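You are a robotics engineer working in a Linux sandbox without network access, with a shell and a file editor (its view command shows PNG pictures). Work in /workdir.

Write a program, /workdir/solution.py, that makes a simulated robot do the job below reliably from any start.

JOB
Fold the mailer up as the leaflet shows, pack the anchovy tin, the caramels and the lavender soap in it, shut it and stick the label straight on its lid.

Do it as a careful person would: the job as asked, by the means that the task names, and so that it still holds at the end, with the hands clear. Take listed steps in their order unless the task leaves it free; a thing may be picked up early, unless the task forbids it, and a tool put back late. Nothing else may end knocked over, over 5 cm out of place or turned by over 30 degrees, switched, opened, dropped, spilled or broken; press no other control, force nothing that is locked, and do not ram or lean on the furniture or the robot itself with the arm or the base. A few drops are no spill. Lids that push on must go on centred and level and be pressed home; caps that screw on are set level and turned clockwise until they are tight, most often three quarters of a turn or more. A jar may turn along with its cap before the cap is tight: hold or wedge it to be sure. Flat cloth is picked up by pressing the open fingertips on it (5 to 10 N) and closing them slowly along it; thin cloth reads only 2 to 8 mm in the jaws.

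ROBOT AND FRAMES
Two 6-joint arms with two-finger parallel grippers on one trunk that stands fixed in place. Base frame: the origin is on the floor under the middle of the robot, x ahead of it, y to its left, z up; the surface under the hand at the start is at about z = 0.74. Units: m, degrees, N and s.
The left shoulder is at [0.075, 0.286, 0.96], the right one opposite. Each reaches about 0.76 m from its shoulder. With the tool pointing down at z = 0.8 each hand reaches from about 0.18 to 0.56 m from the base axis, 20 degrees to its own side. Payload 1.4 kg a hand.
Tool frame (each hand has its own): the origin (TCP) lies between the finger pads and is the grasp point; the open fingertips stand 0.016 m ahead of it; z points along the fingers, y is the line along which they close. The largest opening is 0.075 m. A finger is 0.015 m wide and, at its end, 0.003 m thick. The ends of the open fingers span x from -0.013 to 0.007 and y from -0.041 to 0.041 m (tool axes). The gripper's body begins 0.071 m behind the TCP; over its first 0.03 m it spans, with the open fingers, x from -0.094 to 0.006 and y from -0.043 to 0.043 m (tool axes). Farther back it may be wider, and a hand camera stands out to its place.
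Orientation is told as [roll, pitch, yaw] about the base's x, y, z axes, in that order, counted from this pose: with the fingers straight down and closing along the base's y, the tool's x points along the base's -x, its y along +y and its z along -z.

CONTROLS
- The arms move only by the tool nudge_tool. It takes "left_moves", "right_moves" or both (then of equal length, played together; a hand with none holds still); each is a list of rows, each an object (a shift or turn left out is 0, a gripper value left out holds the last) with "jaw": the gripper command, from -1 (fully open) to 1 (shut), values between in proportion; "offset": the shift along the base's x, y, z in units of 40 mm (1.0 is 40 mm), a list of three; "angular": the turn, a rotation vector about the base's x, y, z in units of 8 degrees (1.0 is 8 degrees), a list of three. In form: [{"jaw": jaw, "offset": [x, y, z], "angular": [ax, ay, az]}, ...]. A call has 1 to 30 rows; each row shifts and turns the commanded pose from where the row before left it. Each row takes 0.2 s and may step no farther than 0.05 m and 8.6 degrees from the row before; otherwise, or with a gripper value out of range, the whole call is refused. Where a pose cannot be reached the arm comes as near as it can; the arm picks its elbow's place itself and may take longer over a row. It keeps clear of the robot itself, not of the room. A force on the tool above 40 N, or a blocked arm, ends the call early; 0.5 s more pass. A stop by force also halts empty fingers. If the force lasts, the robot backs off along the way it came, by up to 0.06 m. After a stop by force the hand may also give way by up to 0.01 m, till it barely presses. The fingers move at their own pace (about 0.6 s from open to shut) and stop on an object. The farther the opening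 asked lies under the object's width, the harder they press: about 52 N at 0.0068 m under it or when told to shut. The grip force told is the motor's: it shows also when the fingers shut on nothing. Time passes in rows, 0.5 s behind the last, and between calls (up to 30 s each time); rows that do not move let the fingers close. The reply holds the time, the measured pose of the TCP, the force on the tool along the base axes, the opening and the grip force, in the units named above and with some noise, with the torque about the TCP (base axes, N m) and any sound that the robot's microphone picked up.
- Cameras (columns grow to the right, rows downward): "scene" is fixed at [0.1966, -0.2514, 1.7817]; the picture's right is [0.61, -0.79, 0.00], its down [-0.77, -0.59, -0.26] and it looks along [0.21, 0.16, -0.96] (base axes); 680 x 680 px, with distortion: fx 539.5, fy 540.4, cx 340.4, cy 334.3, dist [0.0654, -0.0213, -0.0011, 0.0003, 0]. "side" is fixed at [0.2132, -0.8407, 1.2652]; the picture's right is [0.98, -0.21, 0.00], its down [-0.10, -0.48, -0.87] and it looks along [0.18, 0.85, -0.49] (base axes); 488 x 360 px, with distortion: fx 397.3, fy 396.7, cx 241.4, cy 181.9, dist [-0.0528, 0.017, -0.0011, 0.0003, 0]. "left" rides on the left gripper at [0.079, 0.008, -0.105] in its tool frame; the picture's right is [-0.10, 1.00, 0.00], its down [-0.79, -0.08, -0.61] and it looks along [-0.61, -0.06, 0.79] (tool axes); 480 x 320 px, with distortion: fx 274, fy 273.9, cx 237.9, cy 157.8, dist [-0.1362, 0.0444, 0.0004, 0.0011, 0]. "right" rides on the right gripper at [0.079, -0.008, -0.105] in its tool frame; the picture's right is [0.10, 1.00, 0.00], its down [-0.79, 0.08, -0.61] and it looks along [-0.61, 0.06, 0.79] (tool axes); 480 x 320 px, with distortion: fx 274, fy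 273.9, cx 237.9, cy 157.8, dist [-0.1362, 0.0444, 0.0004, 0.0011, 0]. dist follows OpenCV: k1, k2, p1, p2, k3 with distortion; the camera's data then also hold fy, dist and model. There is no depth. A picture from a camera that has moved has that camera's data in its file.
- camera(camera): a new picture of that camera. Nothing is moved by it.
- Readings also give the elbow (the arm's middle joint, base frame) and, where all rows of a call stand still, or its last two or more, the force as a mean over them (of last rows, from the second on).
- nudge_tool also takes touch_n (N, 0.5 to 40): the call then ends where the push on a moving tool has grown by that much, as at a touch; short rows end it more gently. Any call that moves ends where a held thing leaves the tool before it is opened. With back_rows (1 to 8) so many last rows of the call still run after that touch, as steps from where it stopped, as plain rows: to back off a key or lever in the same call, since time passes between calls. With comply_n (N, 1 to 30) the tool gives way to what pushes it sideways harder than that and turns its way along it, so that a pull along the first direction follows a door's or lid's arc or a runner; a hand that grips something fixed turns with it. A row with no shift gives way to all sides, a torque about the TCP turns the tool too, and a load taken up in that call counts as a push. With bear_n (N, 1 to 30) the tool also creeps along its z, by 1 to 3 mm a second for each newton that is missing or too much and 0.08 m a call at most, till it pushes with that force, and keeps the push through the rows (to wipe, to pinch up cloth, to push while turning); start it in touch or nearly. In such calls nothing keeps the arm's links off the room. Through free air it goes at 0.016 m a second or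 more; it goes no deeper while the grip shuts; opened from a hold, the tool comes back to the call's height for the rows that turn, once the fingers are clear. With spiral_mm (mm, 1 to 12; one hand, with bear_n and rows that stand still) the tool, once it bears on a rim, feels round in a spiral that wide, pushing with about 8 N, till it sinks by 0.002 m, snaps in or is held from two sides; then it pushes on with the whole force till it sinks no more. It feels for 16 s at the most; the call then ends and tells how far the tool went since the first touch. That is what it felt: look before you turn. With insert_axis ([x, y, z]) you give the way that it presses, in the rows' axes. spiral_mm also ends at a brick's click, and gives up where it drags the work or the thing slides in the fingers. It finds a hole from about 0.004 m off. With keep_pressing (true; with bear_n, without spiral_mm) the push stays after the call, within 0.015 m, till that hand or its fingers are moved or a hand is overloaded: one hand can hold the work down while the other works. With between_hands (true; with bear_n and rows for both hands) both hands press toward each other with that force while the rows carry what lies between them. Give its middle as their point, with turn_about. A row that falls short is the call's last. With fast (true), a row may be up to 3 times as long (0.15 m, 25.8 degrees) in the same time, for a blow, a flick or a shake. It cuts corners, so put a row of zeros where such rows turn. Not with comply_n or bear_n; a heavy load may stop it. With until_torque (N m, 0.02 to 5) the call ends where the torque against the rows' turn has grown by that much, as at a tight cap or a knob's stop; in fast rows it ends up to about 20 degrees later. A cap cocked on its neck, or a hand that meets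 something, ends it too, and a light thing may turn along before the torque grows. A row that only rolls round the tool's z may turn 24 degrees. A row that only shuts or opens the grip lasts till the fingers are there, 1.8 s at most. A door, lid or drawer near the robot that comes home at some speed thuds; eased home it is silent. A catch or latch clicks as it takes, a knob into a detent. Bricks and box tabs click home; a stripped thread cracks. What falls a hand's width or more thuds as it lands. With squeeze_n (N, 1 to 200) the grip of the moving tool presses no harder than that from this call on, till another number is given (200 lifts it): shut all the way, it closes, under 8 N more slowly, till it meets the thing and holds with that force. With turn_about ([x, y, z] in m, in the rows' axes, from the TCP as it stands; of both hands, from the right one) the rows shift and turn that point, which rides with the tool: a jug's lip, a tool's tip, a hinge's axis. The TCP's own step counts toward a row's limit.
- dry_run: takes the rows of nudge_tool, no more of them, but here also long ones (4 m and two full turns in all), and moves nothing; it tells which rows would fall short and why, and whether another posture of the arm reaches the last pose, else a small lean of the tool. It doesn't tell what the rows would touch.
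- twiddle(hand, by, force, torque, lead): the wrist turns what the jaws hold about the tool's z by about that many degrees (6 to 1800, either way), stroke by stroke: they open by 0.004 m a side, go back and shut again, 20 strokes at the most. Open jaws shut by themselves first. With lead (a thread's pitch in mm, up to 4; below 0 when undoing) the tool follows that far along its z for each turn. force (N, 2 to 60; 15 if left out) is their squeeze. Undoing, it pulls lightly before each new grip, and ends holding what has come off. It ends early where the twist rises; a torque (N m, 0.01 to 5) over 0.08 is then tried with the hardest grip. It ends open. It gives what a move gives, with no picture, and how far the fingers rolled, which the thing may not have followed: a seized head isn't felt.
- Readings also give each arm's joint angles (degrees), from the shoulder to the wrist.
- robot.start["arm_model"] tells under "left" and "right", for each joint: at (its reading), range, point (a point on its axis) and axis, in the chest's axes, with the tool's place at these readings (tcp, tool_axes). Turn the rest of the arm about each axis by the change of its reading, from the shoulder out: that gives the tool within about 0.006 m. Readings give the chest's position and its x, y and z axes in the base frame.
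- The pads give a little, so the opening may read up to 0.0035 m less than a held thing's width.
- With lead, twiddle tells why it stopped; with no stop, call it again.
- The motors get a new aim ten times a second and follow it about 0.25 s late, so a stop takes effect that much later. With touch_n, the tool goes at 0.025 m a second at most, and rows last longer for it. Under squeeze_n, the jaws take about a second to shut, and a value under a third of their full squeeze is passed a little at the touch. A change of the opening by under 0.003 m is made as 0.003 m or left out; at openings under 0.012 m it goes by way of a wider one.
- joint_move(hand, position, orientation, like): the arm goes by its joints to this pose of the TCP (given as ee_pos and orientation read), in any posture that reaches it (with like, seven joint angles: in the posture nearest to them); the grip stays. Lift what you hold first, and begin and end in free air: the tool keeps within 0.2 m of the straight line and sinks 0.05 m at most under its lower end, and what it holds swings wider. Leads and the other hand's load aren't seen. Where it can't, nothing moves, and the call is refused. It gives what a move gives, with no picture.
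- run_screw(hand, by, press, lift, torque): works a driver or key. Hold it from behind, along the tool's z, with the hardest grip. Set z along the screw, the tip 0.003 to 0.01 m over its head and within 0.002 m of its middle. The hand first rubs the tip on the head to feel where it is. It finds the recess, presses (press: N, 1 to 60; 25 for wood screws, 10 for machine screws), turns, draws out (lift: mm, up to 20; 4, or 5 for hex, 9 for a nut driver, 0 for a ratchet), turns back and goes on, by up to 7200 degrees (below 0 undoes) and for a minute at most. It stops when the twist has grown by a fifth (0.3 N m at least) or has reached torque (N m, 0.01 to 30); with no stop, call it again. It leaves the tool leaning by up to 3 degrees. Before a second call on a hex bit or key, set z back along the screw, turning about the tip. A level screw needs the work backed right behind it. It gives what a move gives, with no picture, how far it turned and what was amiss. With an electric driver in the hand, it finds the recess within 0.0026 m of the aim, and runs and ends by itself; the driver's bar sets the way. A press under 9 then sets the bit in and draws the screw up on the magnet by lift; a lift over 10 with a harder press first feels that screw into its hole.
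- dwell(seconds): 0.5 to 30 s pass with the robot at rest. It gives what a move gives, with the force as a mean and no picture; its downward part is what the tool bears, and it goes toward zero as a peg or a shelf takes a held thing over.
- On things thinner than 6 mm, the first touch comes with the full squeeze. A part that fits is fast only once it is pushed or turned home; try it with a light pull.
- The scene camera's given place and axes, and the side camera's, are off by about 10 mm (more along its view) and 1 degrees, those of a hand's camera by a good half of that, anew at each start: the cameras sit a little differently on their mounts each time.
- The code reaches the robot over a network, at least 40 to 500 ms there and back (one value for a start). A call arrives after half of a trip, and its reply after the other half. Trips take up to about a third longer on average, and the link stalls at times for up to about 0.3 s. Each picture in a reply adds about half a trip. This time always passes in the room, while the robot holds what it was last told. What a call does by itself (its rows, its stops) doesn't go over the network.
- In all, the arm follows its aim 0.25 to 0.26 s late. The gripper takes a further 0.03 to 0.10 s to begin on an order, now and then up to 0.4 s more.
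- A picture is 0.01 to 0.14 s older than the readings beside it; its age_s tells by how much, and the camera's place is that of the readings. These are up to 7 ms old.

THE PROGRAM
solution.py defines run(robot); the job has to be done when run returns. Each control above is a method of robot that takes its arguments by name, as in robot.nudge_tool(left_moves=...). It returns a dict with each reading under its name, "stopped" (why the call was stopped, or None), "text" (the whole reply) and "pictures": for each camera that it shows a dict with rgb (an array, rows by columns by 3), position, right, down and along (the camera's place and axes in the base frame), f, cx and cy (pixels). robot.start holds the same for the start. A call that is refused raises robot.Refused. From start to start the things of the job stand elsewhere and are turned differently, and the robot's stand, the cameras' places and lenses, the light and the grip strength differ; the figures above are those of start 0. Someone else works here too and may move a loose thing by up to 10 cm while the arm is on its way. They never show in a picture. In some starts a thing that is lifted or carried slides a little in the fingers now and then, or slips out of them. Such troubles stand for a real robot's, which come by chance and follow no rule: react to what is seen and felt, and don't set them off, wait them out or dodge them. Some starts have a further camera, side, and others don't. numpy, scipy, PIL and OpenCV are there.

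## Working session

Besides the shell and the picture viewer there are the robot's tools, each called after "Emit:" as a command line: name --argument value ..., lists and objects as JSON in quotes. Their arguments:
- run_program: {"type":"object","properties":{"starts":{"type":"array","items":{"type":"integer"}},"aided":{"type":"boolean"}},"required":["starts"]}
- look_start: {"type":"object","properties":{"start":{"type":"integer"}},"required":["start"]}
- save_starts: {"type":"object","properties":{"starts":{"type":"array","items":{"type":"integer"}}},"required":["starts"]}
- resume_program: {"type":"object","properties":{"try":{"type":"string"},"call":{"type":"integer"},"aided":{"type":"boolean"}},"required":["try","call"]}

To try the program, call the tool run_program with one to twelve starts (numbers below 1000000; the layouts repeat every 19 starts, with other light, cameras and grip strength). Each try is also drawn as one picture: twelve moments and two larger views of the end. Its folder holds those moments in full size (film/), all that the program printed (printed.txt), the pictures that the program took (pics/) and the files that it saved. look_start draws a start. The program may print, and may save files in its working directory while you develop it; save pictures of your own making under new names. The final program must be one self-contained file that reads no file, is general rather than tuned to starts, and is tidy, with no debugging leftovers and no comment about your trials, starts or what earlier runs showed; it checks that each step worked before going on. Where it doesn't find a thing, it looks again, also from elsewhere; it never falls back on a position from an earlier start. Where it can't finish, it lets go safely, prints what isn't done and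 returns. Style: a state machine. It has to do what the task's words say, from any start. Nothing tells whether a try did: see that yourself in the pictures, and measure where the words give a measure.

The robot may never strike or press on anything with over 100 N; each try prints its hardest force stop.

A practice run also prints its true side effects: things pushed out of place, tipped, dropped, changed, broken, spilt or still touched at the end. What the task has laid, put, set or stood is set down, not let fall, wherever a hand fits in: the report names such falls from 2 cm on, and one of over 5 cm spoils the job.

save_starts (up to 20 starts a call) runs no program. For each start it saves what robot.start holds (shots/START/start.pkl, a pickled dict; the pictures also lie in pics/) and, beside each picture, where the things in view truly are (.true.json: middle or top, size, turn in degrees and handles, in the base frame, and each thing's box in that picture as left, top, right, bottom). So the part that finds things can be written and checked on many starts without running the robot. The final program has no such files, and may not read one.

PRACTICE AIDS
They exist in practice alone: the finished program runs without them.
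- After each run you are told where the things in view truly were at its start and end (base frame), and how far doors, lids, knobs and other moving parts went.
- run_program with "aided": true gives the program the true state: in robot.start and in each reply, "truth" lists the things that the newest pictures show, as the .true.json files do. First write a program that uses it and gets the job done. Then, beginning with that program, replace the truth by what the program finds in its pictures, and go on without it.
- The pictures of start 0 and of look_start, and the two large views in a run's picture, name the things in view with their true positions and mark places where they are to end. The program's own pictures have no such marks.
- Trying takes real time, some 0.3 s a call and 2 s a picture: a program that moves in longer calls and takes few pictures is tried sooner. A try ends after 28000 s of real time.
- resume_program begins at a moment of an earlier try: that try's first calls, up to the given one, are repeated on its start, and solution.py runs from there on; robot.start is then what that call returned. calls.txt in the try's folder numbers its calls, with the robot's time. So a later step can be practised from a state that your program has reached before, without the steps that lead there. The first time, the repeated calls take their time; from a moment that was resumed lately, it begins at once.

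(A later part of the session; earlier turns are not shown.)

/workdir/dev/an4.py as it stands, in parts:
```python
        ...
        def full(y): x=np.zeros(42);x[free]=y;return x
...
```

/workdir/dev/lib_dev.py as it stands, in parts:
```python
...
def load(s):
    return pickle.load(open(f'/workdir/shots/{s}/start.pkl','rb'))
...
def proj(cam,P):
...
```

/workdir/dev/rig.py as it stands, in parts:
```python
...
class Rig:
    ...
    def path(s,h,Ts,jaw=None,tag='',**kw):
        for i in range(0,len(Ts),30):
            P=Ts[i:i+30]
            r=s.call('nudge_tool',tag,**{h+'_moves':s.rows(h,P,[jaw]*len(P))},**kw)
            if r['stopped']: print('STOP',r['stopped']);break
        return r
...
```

Emit:
save_starts --starts '[59,60,61,62,63,64,65,66,67,68,69,70,71,72,73,74,75,76,77,78]'

```text
shots/59: start.pkl, pics/000_scene.true.json, pics/000_right.true.json, pics/000_left.true.json, pics/000_side.true.json
shots/60: start.pkl, pics/000_scene.true.json, pics/000_right.true.json, pics/000_left.true.json, pics/000_side.true.json
shots/61: start.pkl, pics/000_scene.true.json, pics/000_right.true.json, pics/000_left.true.json, pics/000_side.true.json
shots/62: start.pkl, pics/000_scene.true.json, pics/000_right.true.json, pics/000_left.true.json, pics/000_side.true.json
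shots/63: start.pkl, pics/000_scene.true.json, pics/000_right.true.json, pics/000_left.true.json, pics/000_side.true.json
shots/64: start.pkl, pics/000_scene.true.json, pics/000_right.true.json, pics/000_left.true.json, pics/000_side.true.json
shots/65: start.pkl, pics/000_scene.true.json, pics/000_right.true.json, pics/000_left.true.json, pics/000_side.true.json
shots/66: start.pkl, pics/000_scene.true.json, pics/000_right.true.json, pics/000_left.true.json, pics/000_side.true.json
shots/67: start.pkl, pics/000_scene.true.json, pics/000_right.true.json, pics/000_left.true.json, pics/000_side.true.json
shots/68: start.pkl, pics/000_scene.true.json, pics/000_right.true.json, pics/000_left.true.json, pics/000_side.true.json
shots/69: start.pkl, pics/000_scene.true.json, pics/000_right.true.json, pics/000_left.true.json, pics/000_side.true.json
shots/70: start.pkl, pics/000_scene.true.json, pics/000_right.true.json, pics/000_left.true.json, pics/000_side.true.json
shots/71: start.pkl, pics/000_scene.true.json, pics/000_right.true.json, pics/000_left.true.json, pics/000_side.true.json
shots/72: start.pkl, pics/000_scene.true.json, pics/000_right.true.json, pics/000_left.true.json, pics/000_side.true.json
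shots/73: start.pkl, pics/000_scene.true.json, pics/000_right.true.json, pics/000_left.true.json, pics/000_side.true.json
shots/74: start.pkl, pics/000_scene.true.json, pics/000_right.true.json, pics/000_left.true.json, pics/000_side.true.json
shots/75: start.pkl, pics/000_scene.true.json, pics/000_right.true.json, pics/000_left.true.json, pics/000_side.true.json
shots/76: start.pkl, pics/000_scene.true.json, pics/000_right.true.json, pics/000_left.true.json, pics/000_side.true.json
shots/77: start.pkl, pics/000_scene.true.json, pics/000_right.true.json, pics/000_left.true.json, pics/000_side.true.json
shots/78: start.pkl, pics/000_scene.true.json, pics/000_right.true.json, pics/000_left.true.json, pics/000_side.true.json
```

```bash
cd /workdir; cat shots/24/pics/000_scene.true.json; cat dev/smoke.py; cat dev/lib_dev.py | head -60
```

```text
{"time_s": 0.0, "things": [{"name": "mailer", "centre": [0.387, -0.059, 0.741], "size": [0.196, 0.118, 0.003], "yaw": -102.0, "tilt": 0, "foot_top_z": [0.74, 0.743], "box": [286, 328, 409, 430]}, {"name": "anchovy tin", "centre": [0.393, 0.273, 0.749], "size": [0.092, 0.048, 0.018], "yaw": -74.0, "tilt": 0, "foot_top_z": [0.74, 0.758], "box": [497, 413, 554, 442]}, {"name": "mailer inside", "top": [0.391, -0.06, 0.743], "size": [0.152, 0.091], "yaw": -102.0}, {"name": "caramels", "centre": [0.613, 0.199, 0.749], "size": [0.085, 0.042, 0.018], "yaw": 107.0, "tilt": 0, "foot_top_z": [0.74, 0.758], "box": [434, 528, 489, 557]}, {"name": "lavender soap", "centre": [0.326, -0.37, 0.749], "size": [0.062, 0.04, 0.018], "yaw": 77.0, "tilt": 0, "foot_top_z": [0.74, 0.758], "box": [181, 289, 220, 321]}, {"name": "label", "centre": [0.448, -0.416, 0.815], "size": [0.091, 0.092, 0.0], "yaw": -95.0, "tilt": 0, "foot_top_z": [0.814, 0.816], "box":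 [107, 315, 178, 380]}, {"name": "mailer right front ear", "centre": [0.274, -0.159, 0.741], "handles": [[0.274, -0.18, 0.741]], "moves": "turns", "axis": [-0.98, 0.21, 0.0], "pivot": [0.278, -0.133, 0.741], "now": -0.0, "shut_open": [90.0, 0.0], "box": [295, 301, 332, 327]}, {"name": "mailer right outer wall", "centre": [0.359, -0.186, 0.741], "moves": "turns", "axis": [-0.98, 0.21, 0.0], "pivot": [0.366, -0.155, 0.741], "now": -0.0, "shut_open": [90.0, 0.0], "box": [257, 313, 316, 381]}, {"name": "mailer right wall top", "centre": [0.352, -0.22, 0.741], "moves": "turns", "axis": [-0.98, 0.21, 0.0], "pivot": [0.353, -0.217, 0.741], "now": 0.0, "shut_open": [90.0, 0.0], "box": [255, 313, 287, 364]}, {"name": "mailer right inner wall", "centre": [0.345, -0.254, 0.741], "handles": [[0.34, -0.277, 0.741]], "moves": "turns", "axis": [-0.98, 0.21, 0.0], "pivot": [0.351, -0.223, 0.741], "now": 0.0, "shut_open": [90.0, 0.0], "box": [228, 300, 284, 363]}, {"name": "mailer front wall", "centre": [0.299, -0.04, 0.741], "moves": "turns", "axis": [0.21, 0.98, 0.0], "pivot": [0.329, -0.047, 0.741], "now": 0.0, "shut_open": [90.0, 0.0], "box": [318, 301, 422, 373]}, {"name": "mailer left front ear", "centre": [0.326, 0.078, 0.741], "handles": [[0.334, 0.098, 0.741]], "moves": "turns", "axis": [0.98, -0.21, 0.0], "pivot": [0.318, 0.053, 0.741], "now": -0.0, "shut_open": [90.0, 0.0], "box": [408, 346, 443, 384]}, {"name": "mailer right back ear", "centre": [0.448, -0.197, 0.741], "handles": [[0.44, -0.216, 0.741]], "moves": "turns", "axis": [-0.98, 0.21, 0.0], "pivot": [0.456, -0.171, 0.741], "now": 0.0, "shut_open": [90.0, 0.0], "box": [250, 371, 287, 410]}, {"name": "mailer left outer wall", "centre": [0.415, 0.068, 0.741], "moves": "turns", "axis": [0.98, -0.21, 0.0], "pivot": [0.408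, 0.037, 0.741], "now": -0.0, "shut_open": [90.0, 0.0], "box": [381, 374, 440, 447]}, {"name": "mailer left wall top", "centre": [0.422, 0.102, 0.741], "moves": "turns", "axis": [0.98, -0.21, 0.0], "pivot": [0.421, 0.098, 0.741], "now": 0.0, "shut_open": [90.0, 0.0], "box": [414, 391, 442, 447]}, {"name": "mailer back wall", "centre": [0.476, -0.079, 0.741], "moves": "turns", "axis": [-0.21, -0.98, 0.0], "pivot": [0.445, -0.072, 0.741], "now": -0.0, "shut_open": [90.0, 0.0], "box": [271, 382, 379, 461]}]}"""Rehearse every step from an early snapshot: catches slips of the pen"""
import sys;sys.path.insert(0,'/workdir/dev')
from rig2 import *
n=min(int(f.split('_')[-1][:-4]) for f in glob.glob('/workdir/runs/077_start5/ctx_*.pkl'))
w,tr=restore('077_start5',n);w.__class__=top()
w.hands.robot=types.SimpleNamespace(start={"pictures":{}},n=0)
for k,v in top()(w.hands).__dict__.items(): w.__dict__.setdefault(k,v)
steps=w.agenda()
for s,ways in zip(steps,w.rehearsals(steps)): print(s.name,[round(w.margins(x,on_table(.385,0,0)[None])[0]*1e3) for x in ways],end='; ')
print()
import pickle, json, numpy as np, cv2
def load(s):
    return pickle.load(open(f'/workdir/shots/{s}/start.pkl','rb'))
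def truth(s):
    import glob
    T={}
    for f in glob.glob(f'/workdir/shots/{s}/pics/*.true.json'):
        for t in json.load(open(f))['things']:
            T.setdefault(t['name'],t)
    return T
def proj(cam,P):
    P=np.asarray(P,float)
    R=np.array([cam['right'],cam['down'],cam['along']],float)
    q=(P-np.array(cam['position']))@R.T
    x=q[...,0]/q[...,2];y=q[...,1]/q[...,2]
    k1,k2,p1,p2,k3=cam['dist']
    r2=x*x+y*y;g=1+k1*r2+k2*r2*r2+k3*r2**3
    xd=x*g+2*p1*x*y+p2*(r2+2*x*x);yd=y*g+p1*(r2+2*y*y)+2*p2*x*y
    return np.stack([cam['f']*xd+cam['cx'],cam['fy']*yd+cam['cy']],-1)
def ortho(cam,z,x0,x1,y0,y1,res,img=None):
    xs=np.arange(x1,x0,-res);ys=np.arange(y1,y0,-res)
    X,Y=np.meshgrid(xs,ys,indexing='ij')
    uv=proj(cam,np.stack([X,Y,np.full_like(X,z)],-1)).astype(np.float32)
    return cv2.remap(cam['rgb'] if img is None else img,uv[...,0],uv[...,1],cv2.INTER_CUBIC)
```

```bash
cd /workdir/dev; cat rig2.py; cat > col1.py <<'EOF'
import sys;sys.path.insert(0,'/workdir/dev')
from lib_dev import *
import glob
def plane(near, far, right, left, height, step):
    x, y = np.meshgrid(np.arange(near, far, step), np.arange(right, left, step), indexing="ij")
    return np.stack([x, y, np.full(x.shape, height)], -1)
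rows=[];tiles={n:[] for n in ('anchovy tin','caramels','lavender soap')}
for s in range(79):
    S=load(s)
    for cam in ('scene','side','left','right'):
        if cam not in S['pictures']: continue
        c=S['pictures'][cam];rgb=c['rgb'].astype(np.float32)
        T={t['name']:t for t in json.load(open(f'/workdir/shots/{s}/pics/000_{cam}.true.json'))['things']}
        uv=proj(c,plane(0.3,0.65,-.55,.55,.74,.008)).astype(np.float32)
        tab=cv2.remap(rgb,uv,None,cv2.INTER_LINEAR).reshape(-1,3)
        tab=tab[(tab.max(1)<1.5*tab.min(1))&(tab.min(1)>80)]
        tab=np.percentile(tab,60,axis=0) if len(tab)>40 else np.array([190,181,167.])
        for n in tiles:
            if n in T and 'box' in T[n]:
                l,t,r,b=T[n]['box'];cx,cy=(l+r)//2,(t+b)//2
                w,h=(r-l),(b-t)
                if l<2 or t<2 or r>rgb.shape[1]-3 or b>rgb.shape[0]-3: continue
                p=rgb[cy-h//4:cy+h//4+1,cx-w//4:cx+w//4+1].reshape(-1,3)
                m=np.median(p,0)
                rows.append((s,cam,n,m,tab))
                if cam=='scene':
                    pad=cv2.copyMakeBorder(c['rgb'],60,60,60,60,cv2.BORDER_CONSTANT)
                    tile=pad[cy+60-40:cy+60+40,cx+60-40:cx+60+40].copy()
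                    cv2.putText(tile,str(s),(1,10),0,.35,(0,0,0),1)
                    tiles[n].append(tile)
pickle.dump(rows,open('/tmp/colrows.pkl','wb'))
for n,L in tiles.items():
    while len(L)%14: L.append(np.zeros((80,80,3),np.uint8))
    im=np.vstack([np.hstack(L[i:i+14]) for i in range(0,len(L),14)])
    cv2.imwrite(f'/tmp/tiles_{n.split()[0]}.png',im[...,::-1])
for s,cam,n,m,tab in rows:
    if n=='anchovy tin':
        v=m*np.array([1.05,1,.92])/tab
        print(s,cam,m.astype(int),tab.astype(int),np.round(v,2),'R/B %.2f G/R %.2f'%(v[0]/v[2],v[1]/v[0]),'test %.2f'%(v[0]-1.7*v[2]-.1))
EOF
python col1.py | sort -k 100 | awk '{print $NF, $0}' | sort -n | cut -d' ' -f2- | head -50
```

```text
"""Harness for the vision-driven program: tracing against truth, snapshots, look logs."""
from devrun import *
from sol import *
import time,copy,traceback
cv2.setNumThreads(1)
NAMES={'mailer front wall':'front','mailer back wall':'back','mailer lid':'lid','mailer tuck flap':'tuck'}
for h in HANDS:
    NAMES.update({f'mailer {h} front ear':f'{h} front ear',f'mailer {h} back ear':f'{h} back ear',f'mailer {h} lid wing':f'{h} wing',f'mailer {h} outer wall':f'{h} outer',f'mailer {h} wall top':f'{h} top',f'mailer {h} inner wall':f'{h} inner'})
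AB={n:(''.join(w[0] for w in n.split()).upper()) for n in CREASES}
def true_pose(spy,n):
    t=spy.truth.get('label' if n=='feeder' else n)
    return t and on_table(*t['centre'][:2],t['yaw']+90*(n in('mailer','feeder','label')))
def _trace(self,text,hand=None,tip=TIP):
    spy=getattr(self.hands,'robot',None)
    if spy is None: return
    s=''
    if text=='caught':
        if not isinstance(sys.exc_info()[1],Trouble): traceback.print_exc(file=sys.stdout)
        return
    if hand:
        a=self.hands[hand];I=inverse(self.box)
        s=f" {hand[0]} {place(I@a.pose,tip)*1e3} miss {(place(I@a.goal,tip)-place(I@a.pose,tip))*1e3} felt {I[:3,:3]@a.felt()}"
    print(f"  [{spy.n}] {text}{s}")
Worker.trace=_trace
_view=Sight.view
def view(self,camera,picture=None):
    v=_view(self,camera,picture);spy=self.hands.robot;v.n=getattr(spy,'n',0)
    if hasattr(spy,'fresh'): v.fresh=set(spy.fresh)
    return v
Sight.view=view
_locate=Worker.locate
def locate(self,thing,stirred=0.0,slack={},anywhere=False):
    spy=self.hands.robot
    if spy is None: return _locate(self,thing,stirred,slack,anywhere)
    rec=(thing,stirred,slack,self.sight.state.copy(),self.sight.doubt.astype(np.float32),dict(self.sight.heights),self.sight.root,dict(self.angles),[v.n for v in self.views])
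    for v in self.views:
        if v.n not in spy.views:
            w=copy.copy(v);w.rgb=cv2.imencode('.png',np.clip(v.rgb*150,0,255).astype(np.uint8))[1];w.hidden=cv2.imencode('.png',v.hidden.astype(np.uint8))[1];w.shades={};spy.views[v.n]=1;pickle.dump(('view',v.n,w),spy.looks)
    t0=time.time();ok=_locate(self,thing,stirred,slack,anywhere);fresh=set().union(*[v.fresh for v in self.views]);pickle.dump(('look',spy.n,rec,spy.truth,fresh),spy.looks);spy.looks.flush()
    s=f"  [{spy.n}] SEE {thing} {'' if ok else 'UNSEEN'}"
    if thing in self.sight.heights:
        P=self.sight.pose(thing);T=true_pose(spy,thing) if thing!='feeder' or not getattr(self,'peeled',0) else None;s+=' %.0f %.0f y%.1f'%(*P[:2,3]*1e3,heading(P))
        if T is not None: s+=' err %.0f %.0f %.1f'%(*(P-T)[:2,3]*1e3,wrap(heading(P)-heading(T),180 if thing in GOODS else 360))
    if thing=='mailer':
        tr={NAMES[n]:t['now'] for n,t in spy.truth.items() if n in NAMES and n in fresh};last=spy.__dict__.setdefault('lastA',{})
        for c,a in self.angles.items():
            if abs(a-last.get(c,0))>2 or (c in tr and abs(a-tr[c])>4): s+=f" {AB[c]}={a:.0f}"+(f"({tr[c]:.0f})" if c in tr else '');last[c]=a
    print(s,'%.1fs'%(time.time()-t0));return ok
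Worker.locate=locate
def top():
    return getattr(S,'Job',Worker)
def begin(robot,run=None,n=0):
    spy=Spy(robot,n);spy.views={};spy.looks=open('looks.pkl','wb');pickle.dump(('start',robot.start),spy.looks);sys.stdout=open('trace.txt','w',buffering=1)
    if run is None: w=top()(Hands(spy))
    else:
        w,tr=restore(run,n);w.__class__=top();w.hands.robot=spy;spy.truth={**tr,**spy.truth};w.views=[]
        if 'rolled' in w.__dict__: w.square=set();w.locked=set();[w.lock(h) for h in w.__dict__.pop('rolled')]
        for k,v in top()(w.hands).__dict__.items(): w.__dict__.setdefault(k,v)
        if isinstance(w.stowed,set): w.stowed={n:w.bed(n) for n in w.stowed}
    return w,spy
def keep(w):
    v=w.views;w.views=[];st=w.__dict__.pop('step',None);snap((w,w.hands.robot.truth),w.hands);w.views=v;w.step=st
def drive(w,state='choosing',until=None,most=99,mishaps=3,tries=3):
    """Run the state machine; stop before a step whose name holds `until`."""
    spy=w.hands.robot;n=0;n0=spy.n;t0=time.time()
    try:
        while state:
            if state=='choosing' and spy.n>n0: keep(w)
            if state=='recovering' and w.mishaps>=mishaps or state=='arranging' and w.attempts[w.step.name]>tries: break
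            if state=='arranging':
                n+=1
                if n>most or until and until in w.step.name: break
            if hasattr(w,'advance'): state=w.advance(state)
            else: state=getattr(w,state)()
    except Exception: traceback.print_exc(file=sys.stdout)
    finally: print('END',state,spy.n,'%.0fs'%(time.time()-t0),time.strftime('%H:%M'),spy.angles(),'|',spy.box());finish(spy)
_init=Trouble.__init__
def _ti(s,*a): _init(s,*a);print('  !!',*a,[f.name for f in traceback.extract_stack()][-6:-1])
Trouble.__init__=_ti
def finish(spy):
    import resource
    print('cpu %.0fs mem %dMB'%(time.process_time(),resource.getrusage(0).ru_maxrss/1024));sys.stdout.flush();sys.stdout=sys.__stdout__
56 scene [80 86 87] [210 207 191] [0.4  0.41 0.42] R/B 0.96 G/R 1.04 test -0.41
50 left [36 36 38] [168 158 139] [0.22 0.23 0.25] R/B 0.89 G/R 1.01 test -0.30
33 left [88 83 76] [223 211 195] [0.41 0.39 0.36] R/B 1.16 G/R 0.95 test -0.29
62 scene [54 58 52] [167 164 154] [0.34 0.35 0.31] R/B 1.09 G/R 1.05 test -0.29
24 scene [252 222 154] [236 220 191] [1.12 1.01 0.74] R/B 1.51 G/R 0.90 test -0.24
76 scene [244 211 142] [231 212 186] [1.11 0.99 0.7 ] R/B 1.58 G/R 0.90 test -0.18
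24 left [240 219 143] [230 221 192] [1.09 0.99 0.68] R/B 1.60 G/R 0.90 test -0.17
47 left [244 218 149] [228 214 194] [1.12 1.02 0.7 ] R/B 1.60 G/R 0.90 test -0.17
24 side [254 230 145] [250 233 202] [1.06 0.98 0.66] R/B 1.62 G/R 0.93 test -0.15
10 scene [254 232 140] [231 213 184] [1.15 1.09 0.7 ] R/B 1.65 G/R 0.94 test -0.13
33 scene [254 241 158] [245 238 222] [1.09 1.01 0.65] R/B 1.66 G/R 0.93 test -0.13
26 scene [221 192 123] [199 185 163] [1.16 1.04 0.69] R/B 1.68 G/R 0.89 test -0.11
57 left [255 238 146] [254 242 215] [1.05 0.98 0.62] R/B 1.69 G/R 0.93 test -0.11
76 left [255 232 143] [245 229 204] [1.09 1.01 0.64] R/B 1.69 G/R 0.93 test -0.11
40 right [103  83  53] [213 188 162] [0.51 0.44 0.3 ] R/B 1.69 G/R 0.87 test -0.10
76 right [232 212 139] [224 218 200] [1.08 0.97 0.64] R/B 1.70 G/R 0.89 test -0.10
47 side [238 210 137] [228 212 198] [1.09 0.99 0.64] R/B 1.72 G/R 0.90 test -0.09
61 side [74 63 42] [220 208 189] [0.35 0.3  0.2 ] R/B 1.72 G/R 0.86 test -0.09
27 scene [186 160 101] [205 187 170] [0.95 0.85 0.55] R/B 1.74 G/R 0.90 test -0.08
48 left [253 226 144] [244 225 211] [1.09 1.   0.63] R/B 1.74 G/R 0.92 test -0.08
68 side [254 229 130] [250 227 194] [1.06 1.   0.62] R/B 1.73 G/R 0.94 test -0.08
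71 scene [252 220 132] [217 198 173] [1.22 1.11 0.7 ] R/B 1.74 G/R 0.91 test -0.07
26 left [229 188 112] [210 184 159] [1.14 1.02 0.65] R/B 1.77 G/R 0.89 test -0.06
27 side [254 232 138] [235 217 196] [1.13 1.07 0.65] R/B 1.75 G/R 0.94 test -0.06
68 scene [211 180 109] [190 175 151] [1.16 1.03 0.66] R/B 1.75 G/R 0.88 test -0.06
77 left [90 74 47] [178 163 150] [0.53 0.45 0.29] R/B 1.84 G/R 0.86 test -0.06
2 left [209 185 113] [201 187 170] [1.09 0.99 0.61] R/B 1.78 G/R 0.91 test -0.05
13 left [197 178 120] [194 189 186] [1.06 0.94 0.59] R/B 1.80 G/R 0.88 test -0.04
68 left [249 206 119] [225 198 169] [1.16 1.04 0.65] R/B 1.79 G/R 0.89 test -0.04
74 side [214 179 104] [212 191 162] [1.06 0.94 0.59] R/B 1.80 G/R 0.89 test -0.04
2 scene [236 208 128] [220 207 190] [1.12 1.   0.62] R/B 1.82 G/R 0.89 test -0.03
2 side [216 183 110] [223 201 183] [1.01 0.91 0.55] R/B 1.84 G/R 0.90 test -0.03
35 scene [255 232 130] [229 209 185] [1.17 1.11 0.65] R/B 1.81 G/R 0.95 test -0.03
42 scene [245 218 129] [198 189 164] [1.3  1.15 0.72] R/B 1.80 G/R 0.89 test -0.03
60 left [254 232 124] [244 224 190] [1.09 1.03 0.6 ] R/B 1.82 G/R 0.94 test -0.03
2 right [252 224 132] [243 226 205] [1.08 0.99 0.59] R/B 1.84 G/R 0.91 test -0.02
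23 scene [252 221 129] [210 197 171] [1.25 1.12 0.69] R/B 1.81 G/R 0.89 test -0.02
57 right [229 188 107] [220 195 165] [1.09 0.96 0.59] R/B 1.83 G/R 0.88 test -0.02
17 side [252 231 132] [230 215 195] [1.15 1.07 0.62] R/B 1.85 G/R 0.93 test -0.01
27 left [232 196 117] [203 185 165] [1.2  1.06 0.65] R/B 1.85 G/R 0.88 test -0.01
8 scene [234 199 119] [207 188 169] [1.19 1.05 0.65] R/B 1.83 G/R 0.89 test -0.01
41 side [251 234 133] [240 226 208] [1.09 1.03 0.59] R/B 1.87 G/R 0.94 test -0.00
19 scene [243 203 112] [213 190 160] [1.2  1.07 0.64] R/B 1.86 G/R 0.89 test 0.00
10 left [218 187 106] [195 179 156] [1.17 1.04 0.62] R/B 1.88 G/R 0.89 test 0.01
22 left [200 182 103] [205 194 175] [1.02 0.93 0.54] R/B 1.90 G/R 0.91 test 0.01
26 side [237 200 113] [234 212 185] [1.06 0.94 0.56] R/B 1.89 G/R 0.89 test 0.01
50 scene [230 204 118] [196 187 164] [1.23 1.09 0.66] R/B 1.86 G/R 0.88 test 0.01
8 left [254 219 128] [219 199 180] [1.22 1.1  0.65] R/B 1.87 G/R 0.90 test 0.01
71 left [203 176 100] [185 171 150] [1.15 1.03 0.61] R/B 1.89 G/R 0.89 test 0.02
9 left [237 201 114] [206 189 163] [1.21 1.06 0.64] R/B 1.89 G/R 0.88 test 0.02
```

View /tmp/tiles_anchovy.png

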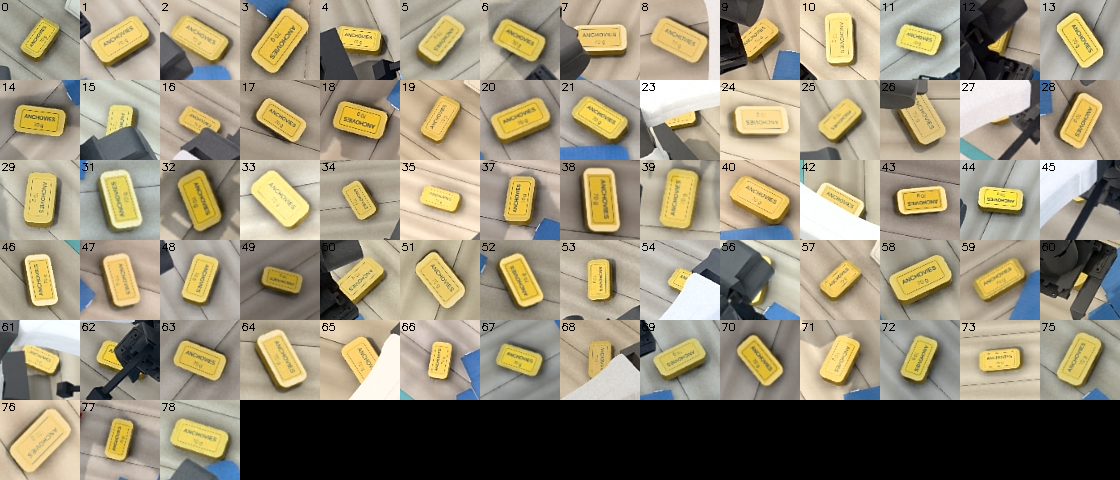

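```bash
cd /workdir/dev; cat > col2.py <<'EOF'
import pickle,numpy as np
rows=pickle.load(open('/tmp/colrows.pkl','rb'))
for n,tests in (('caramels',[[1, -1.55, 0, -0.08], [1, 0, -1.4, 0]]),('lavender soap',[[0, -1.17, 1, -0.05], [1, -0.97, 0, 0]])):
    L=[]
    for s,cam,nn,m,tab in rows:
        if nn==n:
            v=m*np.array([1.05,1,.92])/tab;t=np.array(tests);r=t[:,:3]@v+t[:,3]
            if m.max()-m.min()>25: L.append((r.min(),s,cam,m.astype(int),np.round(v,2),np.round(r,2)))
    print(n,len(L))
    for l in sorted(L,key=lambda l:l[0])[:12]: print(*l[1:])
EOF
python col2.py; python - <<'EOF'
import cv2,numpy as np
a=cv2.imread('/tmp/tiles_caramels.png');b=cv2.imread('/tmp/tiles_lavender.png')
cv2.imwrite('/tmp/tiles_both.png',np.vstack([a,b]))
EOF
cat devrun.py | head -80
```

```text
caramels 215
76 scene [250 184 172] [1.13 0.87 0.85] [-0.29 -0.05]
19 side [196 138 124] [1.   0.73 0.7 ] [-0.21  0.02]
38 scene [215 145 140] [1.51 1.05 1.01] [-0.2  0.1]
59 side [226 152 154] [1.08 0.77 0.78] [-0.19 -0.01]
36 side [184 133 129] [1.14 0.81 0.76] [-0.19  0.08]
40 side [220 146 137] [1.15 0.81 0.8 ] [-0.18  0.04]
34 side [220 152 151] [1.16 0.8  0.79] [-0.15  0.06]
72 side [249 172 175] [1.29 0.87 0.85] [-0.14  0.1 ]
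36 scene [88 59 65] [0.52 0.35 0.39] [-0.1  -0.02]
57 side [247 157 145] [1.15 0.75 0.72] [-0.1   0.15]
39 side [238 153 144] [1.26 0.82 0.81] [-0.08  0.13]
0 side [196 134 136] [1.35 0.87 0.85] [-0.08  0.17]
lavender soap 221
77 scene [225 218 244] [1.24 1.22 1.36] [-0.13  0.06]
41 side [224 212 247] [0.98 0.93 1.09] [-0.06  0.07]
33 scene [225 212 253] [0.96 0.89 1.05] [-0.04  0.1 ]
2 right [237 217 254] [1.02 0.96 1.14] [-0.04  0.09]
11 scene [190 191 254] [1.1  1.02 1.27] [0.02 0.12]
33 side [212 194 248] [1.   0.92 1.16] [0.03 0.11]
56 right [206 195 251] [0.98 0.87 1.1 ] [0.03 0.13]
3 side [195 188 235] [1.12 1.06 1.33] [0.03 0.09]
22 side [198 186 233] [1.   0.95 1.2 ] [0.04 0.08]
3 right [223 200 254] [1.04 0.94 1.2 ] [0.05 0.12]
13 side [ 74  73 134] [0.37 0.34 0.56] [0.12 0.05]
36 left [103  96 138] [0.46 0.42 0.59] [0.05 0.06]
"""Development harness: loads src/*.py into one namespace, logs calls, snapshots for resuming."""
import glob, pickle, sys, types, os, numpy as np
def load_src():
    if 'sol' in sys.modules: return sys.modules['sol']
    m=types.ModuleType('sol');sys.modules['sol']=m
    for f in sorted(glob.glob('/workdir/src/*.py')):
        exec(compile(open(f).read(),f,'exec'),m.__dict__)
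    return m
S=load_src()
np.set_printoptions(precision=1,suppress=True,linewidth=200)
class Spy:
    """Wraps the robot: counts calls, keeps truth, logs."""
    def __init__(s,robot,n=0):
        s._r=robot;s.start=robot.start;s.Refused=robot.Refused;s.n=n;s.log=open('log.pkl','wb');s.truth={t['name']:t for t in robot.start.get('truth',[])};s.fresh=set(s.truth);s.hook=None
    def __getattr__(s,name):
        def f(**kw):
            r=getattr(s._r,name)(**kw);s.n+=1
            for t in r.get('truth',[]): s.truth[t['name']]=t
            s.fresh={t['name'] for t in r.get('truth',[])}
            for t in r.get('truth',[]):
                w=t['name'].split()
                if w[-1]=='ear' and f'mailer {w[2]} wall' not in s.fresh and f'mailer {w[2]} wall' in s.truth and abs(t['axis'][2])>0.3:
                    a=np.array(t['axis'])*np.sign(t['axis'][2]);n=f'mailer {w[2]} wall';y=np.radians(s.truth['mailer']['yaw']+90)
                    s.truth[n]={**s.truth[n],'now':np.degrees(np.arctan2(a[2],(a[0]*np.cos(y)+a[1]*np.sin(y))*(1 if w[2]=='back' else -1)))};s.fresh.add(n)
            pickle.dump(dict(n=s.n,name=name,kw=kw,r={k:v for k,v in r.items() if k!='pictures'}),s.log);s.log.flush()
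            if r.get('stopped'): print(f'   [{s.n}] STOPPED',r['stopped'])
            for l in r['text'].split('\n'):
                if l.split(':')[0] in ('sound','heard','sounds','note') or 'short' in l: print(f'   [{s.n}] >>',l[:200])
            return r
        return f
    def angles(s):
        ab=lambda n:''.join(w[0] for w in n.split()[1:]).upper()
        return ' '.join(f"{ab(n)}={t['now']:.0f}{'' if n in s.fresh else '?'}" for n,t in sorted(s.truth.items()) if 'now' in t and abs(t['now'])>2.5)
    def box(s):
        m=s.truth.get('mailer');return m and '%.0f %.0f %.0f y%.0f t%.0f'%(*np.array(m['centre'])*1e3,m['yaw']+90,m['tilt'])
def snap(obj,hands):
    spy=hands.robot;hands.robot=None
    pickle.dump(obj,open(f'ctx_{spy.n}.pkl','wb'));hands.robot=spy
    print(f'--- snapshot at call {spy.n}')
def restore(run,n):
    return pickle.load(open(glob.glob(f'/workdir/runs/{run}')[0]+f'/ctx_{n}.pkl','rb'))
def show(hs,h,msg='',B=None):
    a=hs[h];B=np.eye(4) if B is None else B
    tip=S.place(S.inverse(B),a.tip)*1e3;m=a.miss()
    print(f"[{hs.robot.n}] {msg} {h[0]} tip {tip} miss {B[:3,:3].T@m[:3]*1e3} felt {B[:3,:3].T@a.felt()} | {hs.robot.angles()} | {hs.robot.box()}")
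def TOP():
    c=S.Folder
    while c.__subclasses__(): c=c.__subclasses__()[0]
    return c

def stream(path):
    out=[];f=open(path,'rb')
    while True:
        try: out.append(pickle.load(f))
        except EOFError: break
    return out[0] if len(out)==1 and isinstance(out[0],list) else out
```

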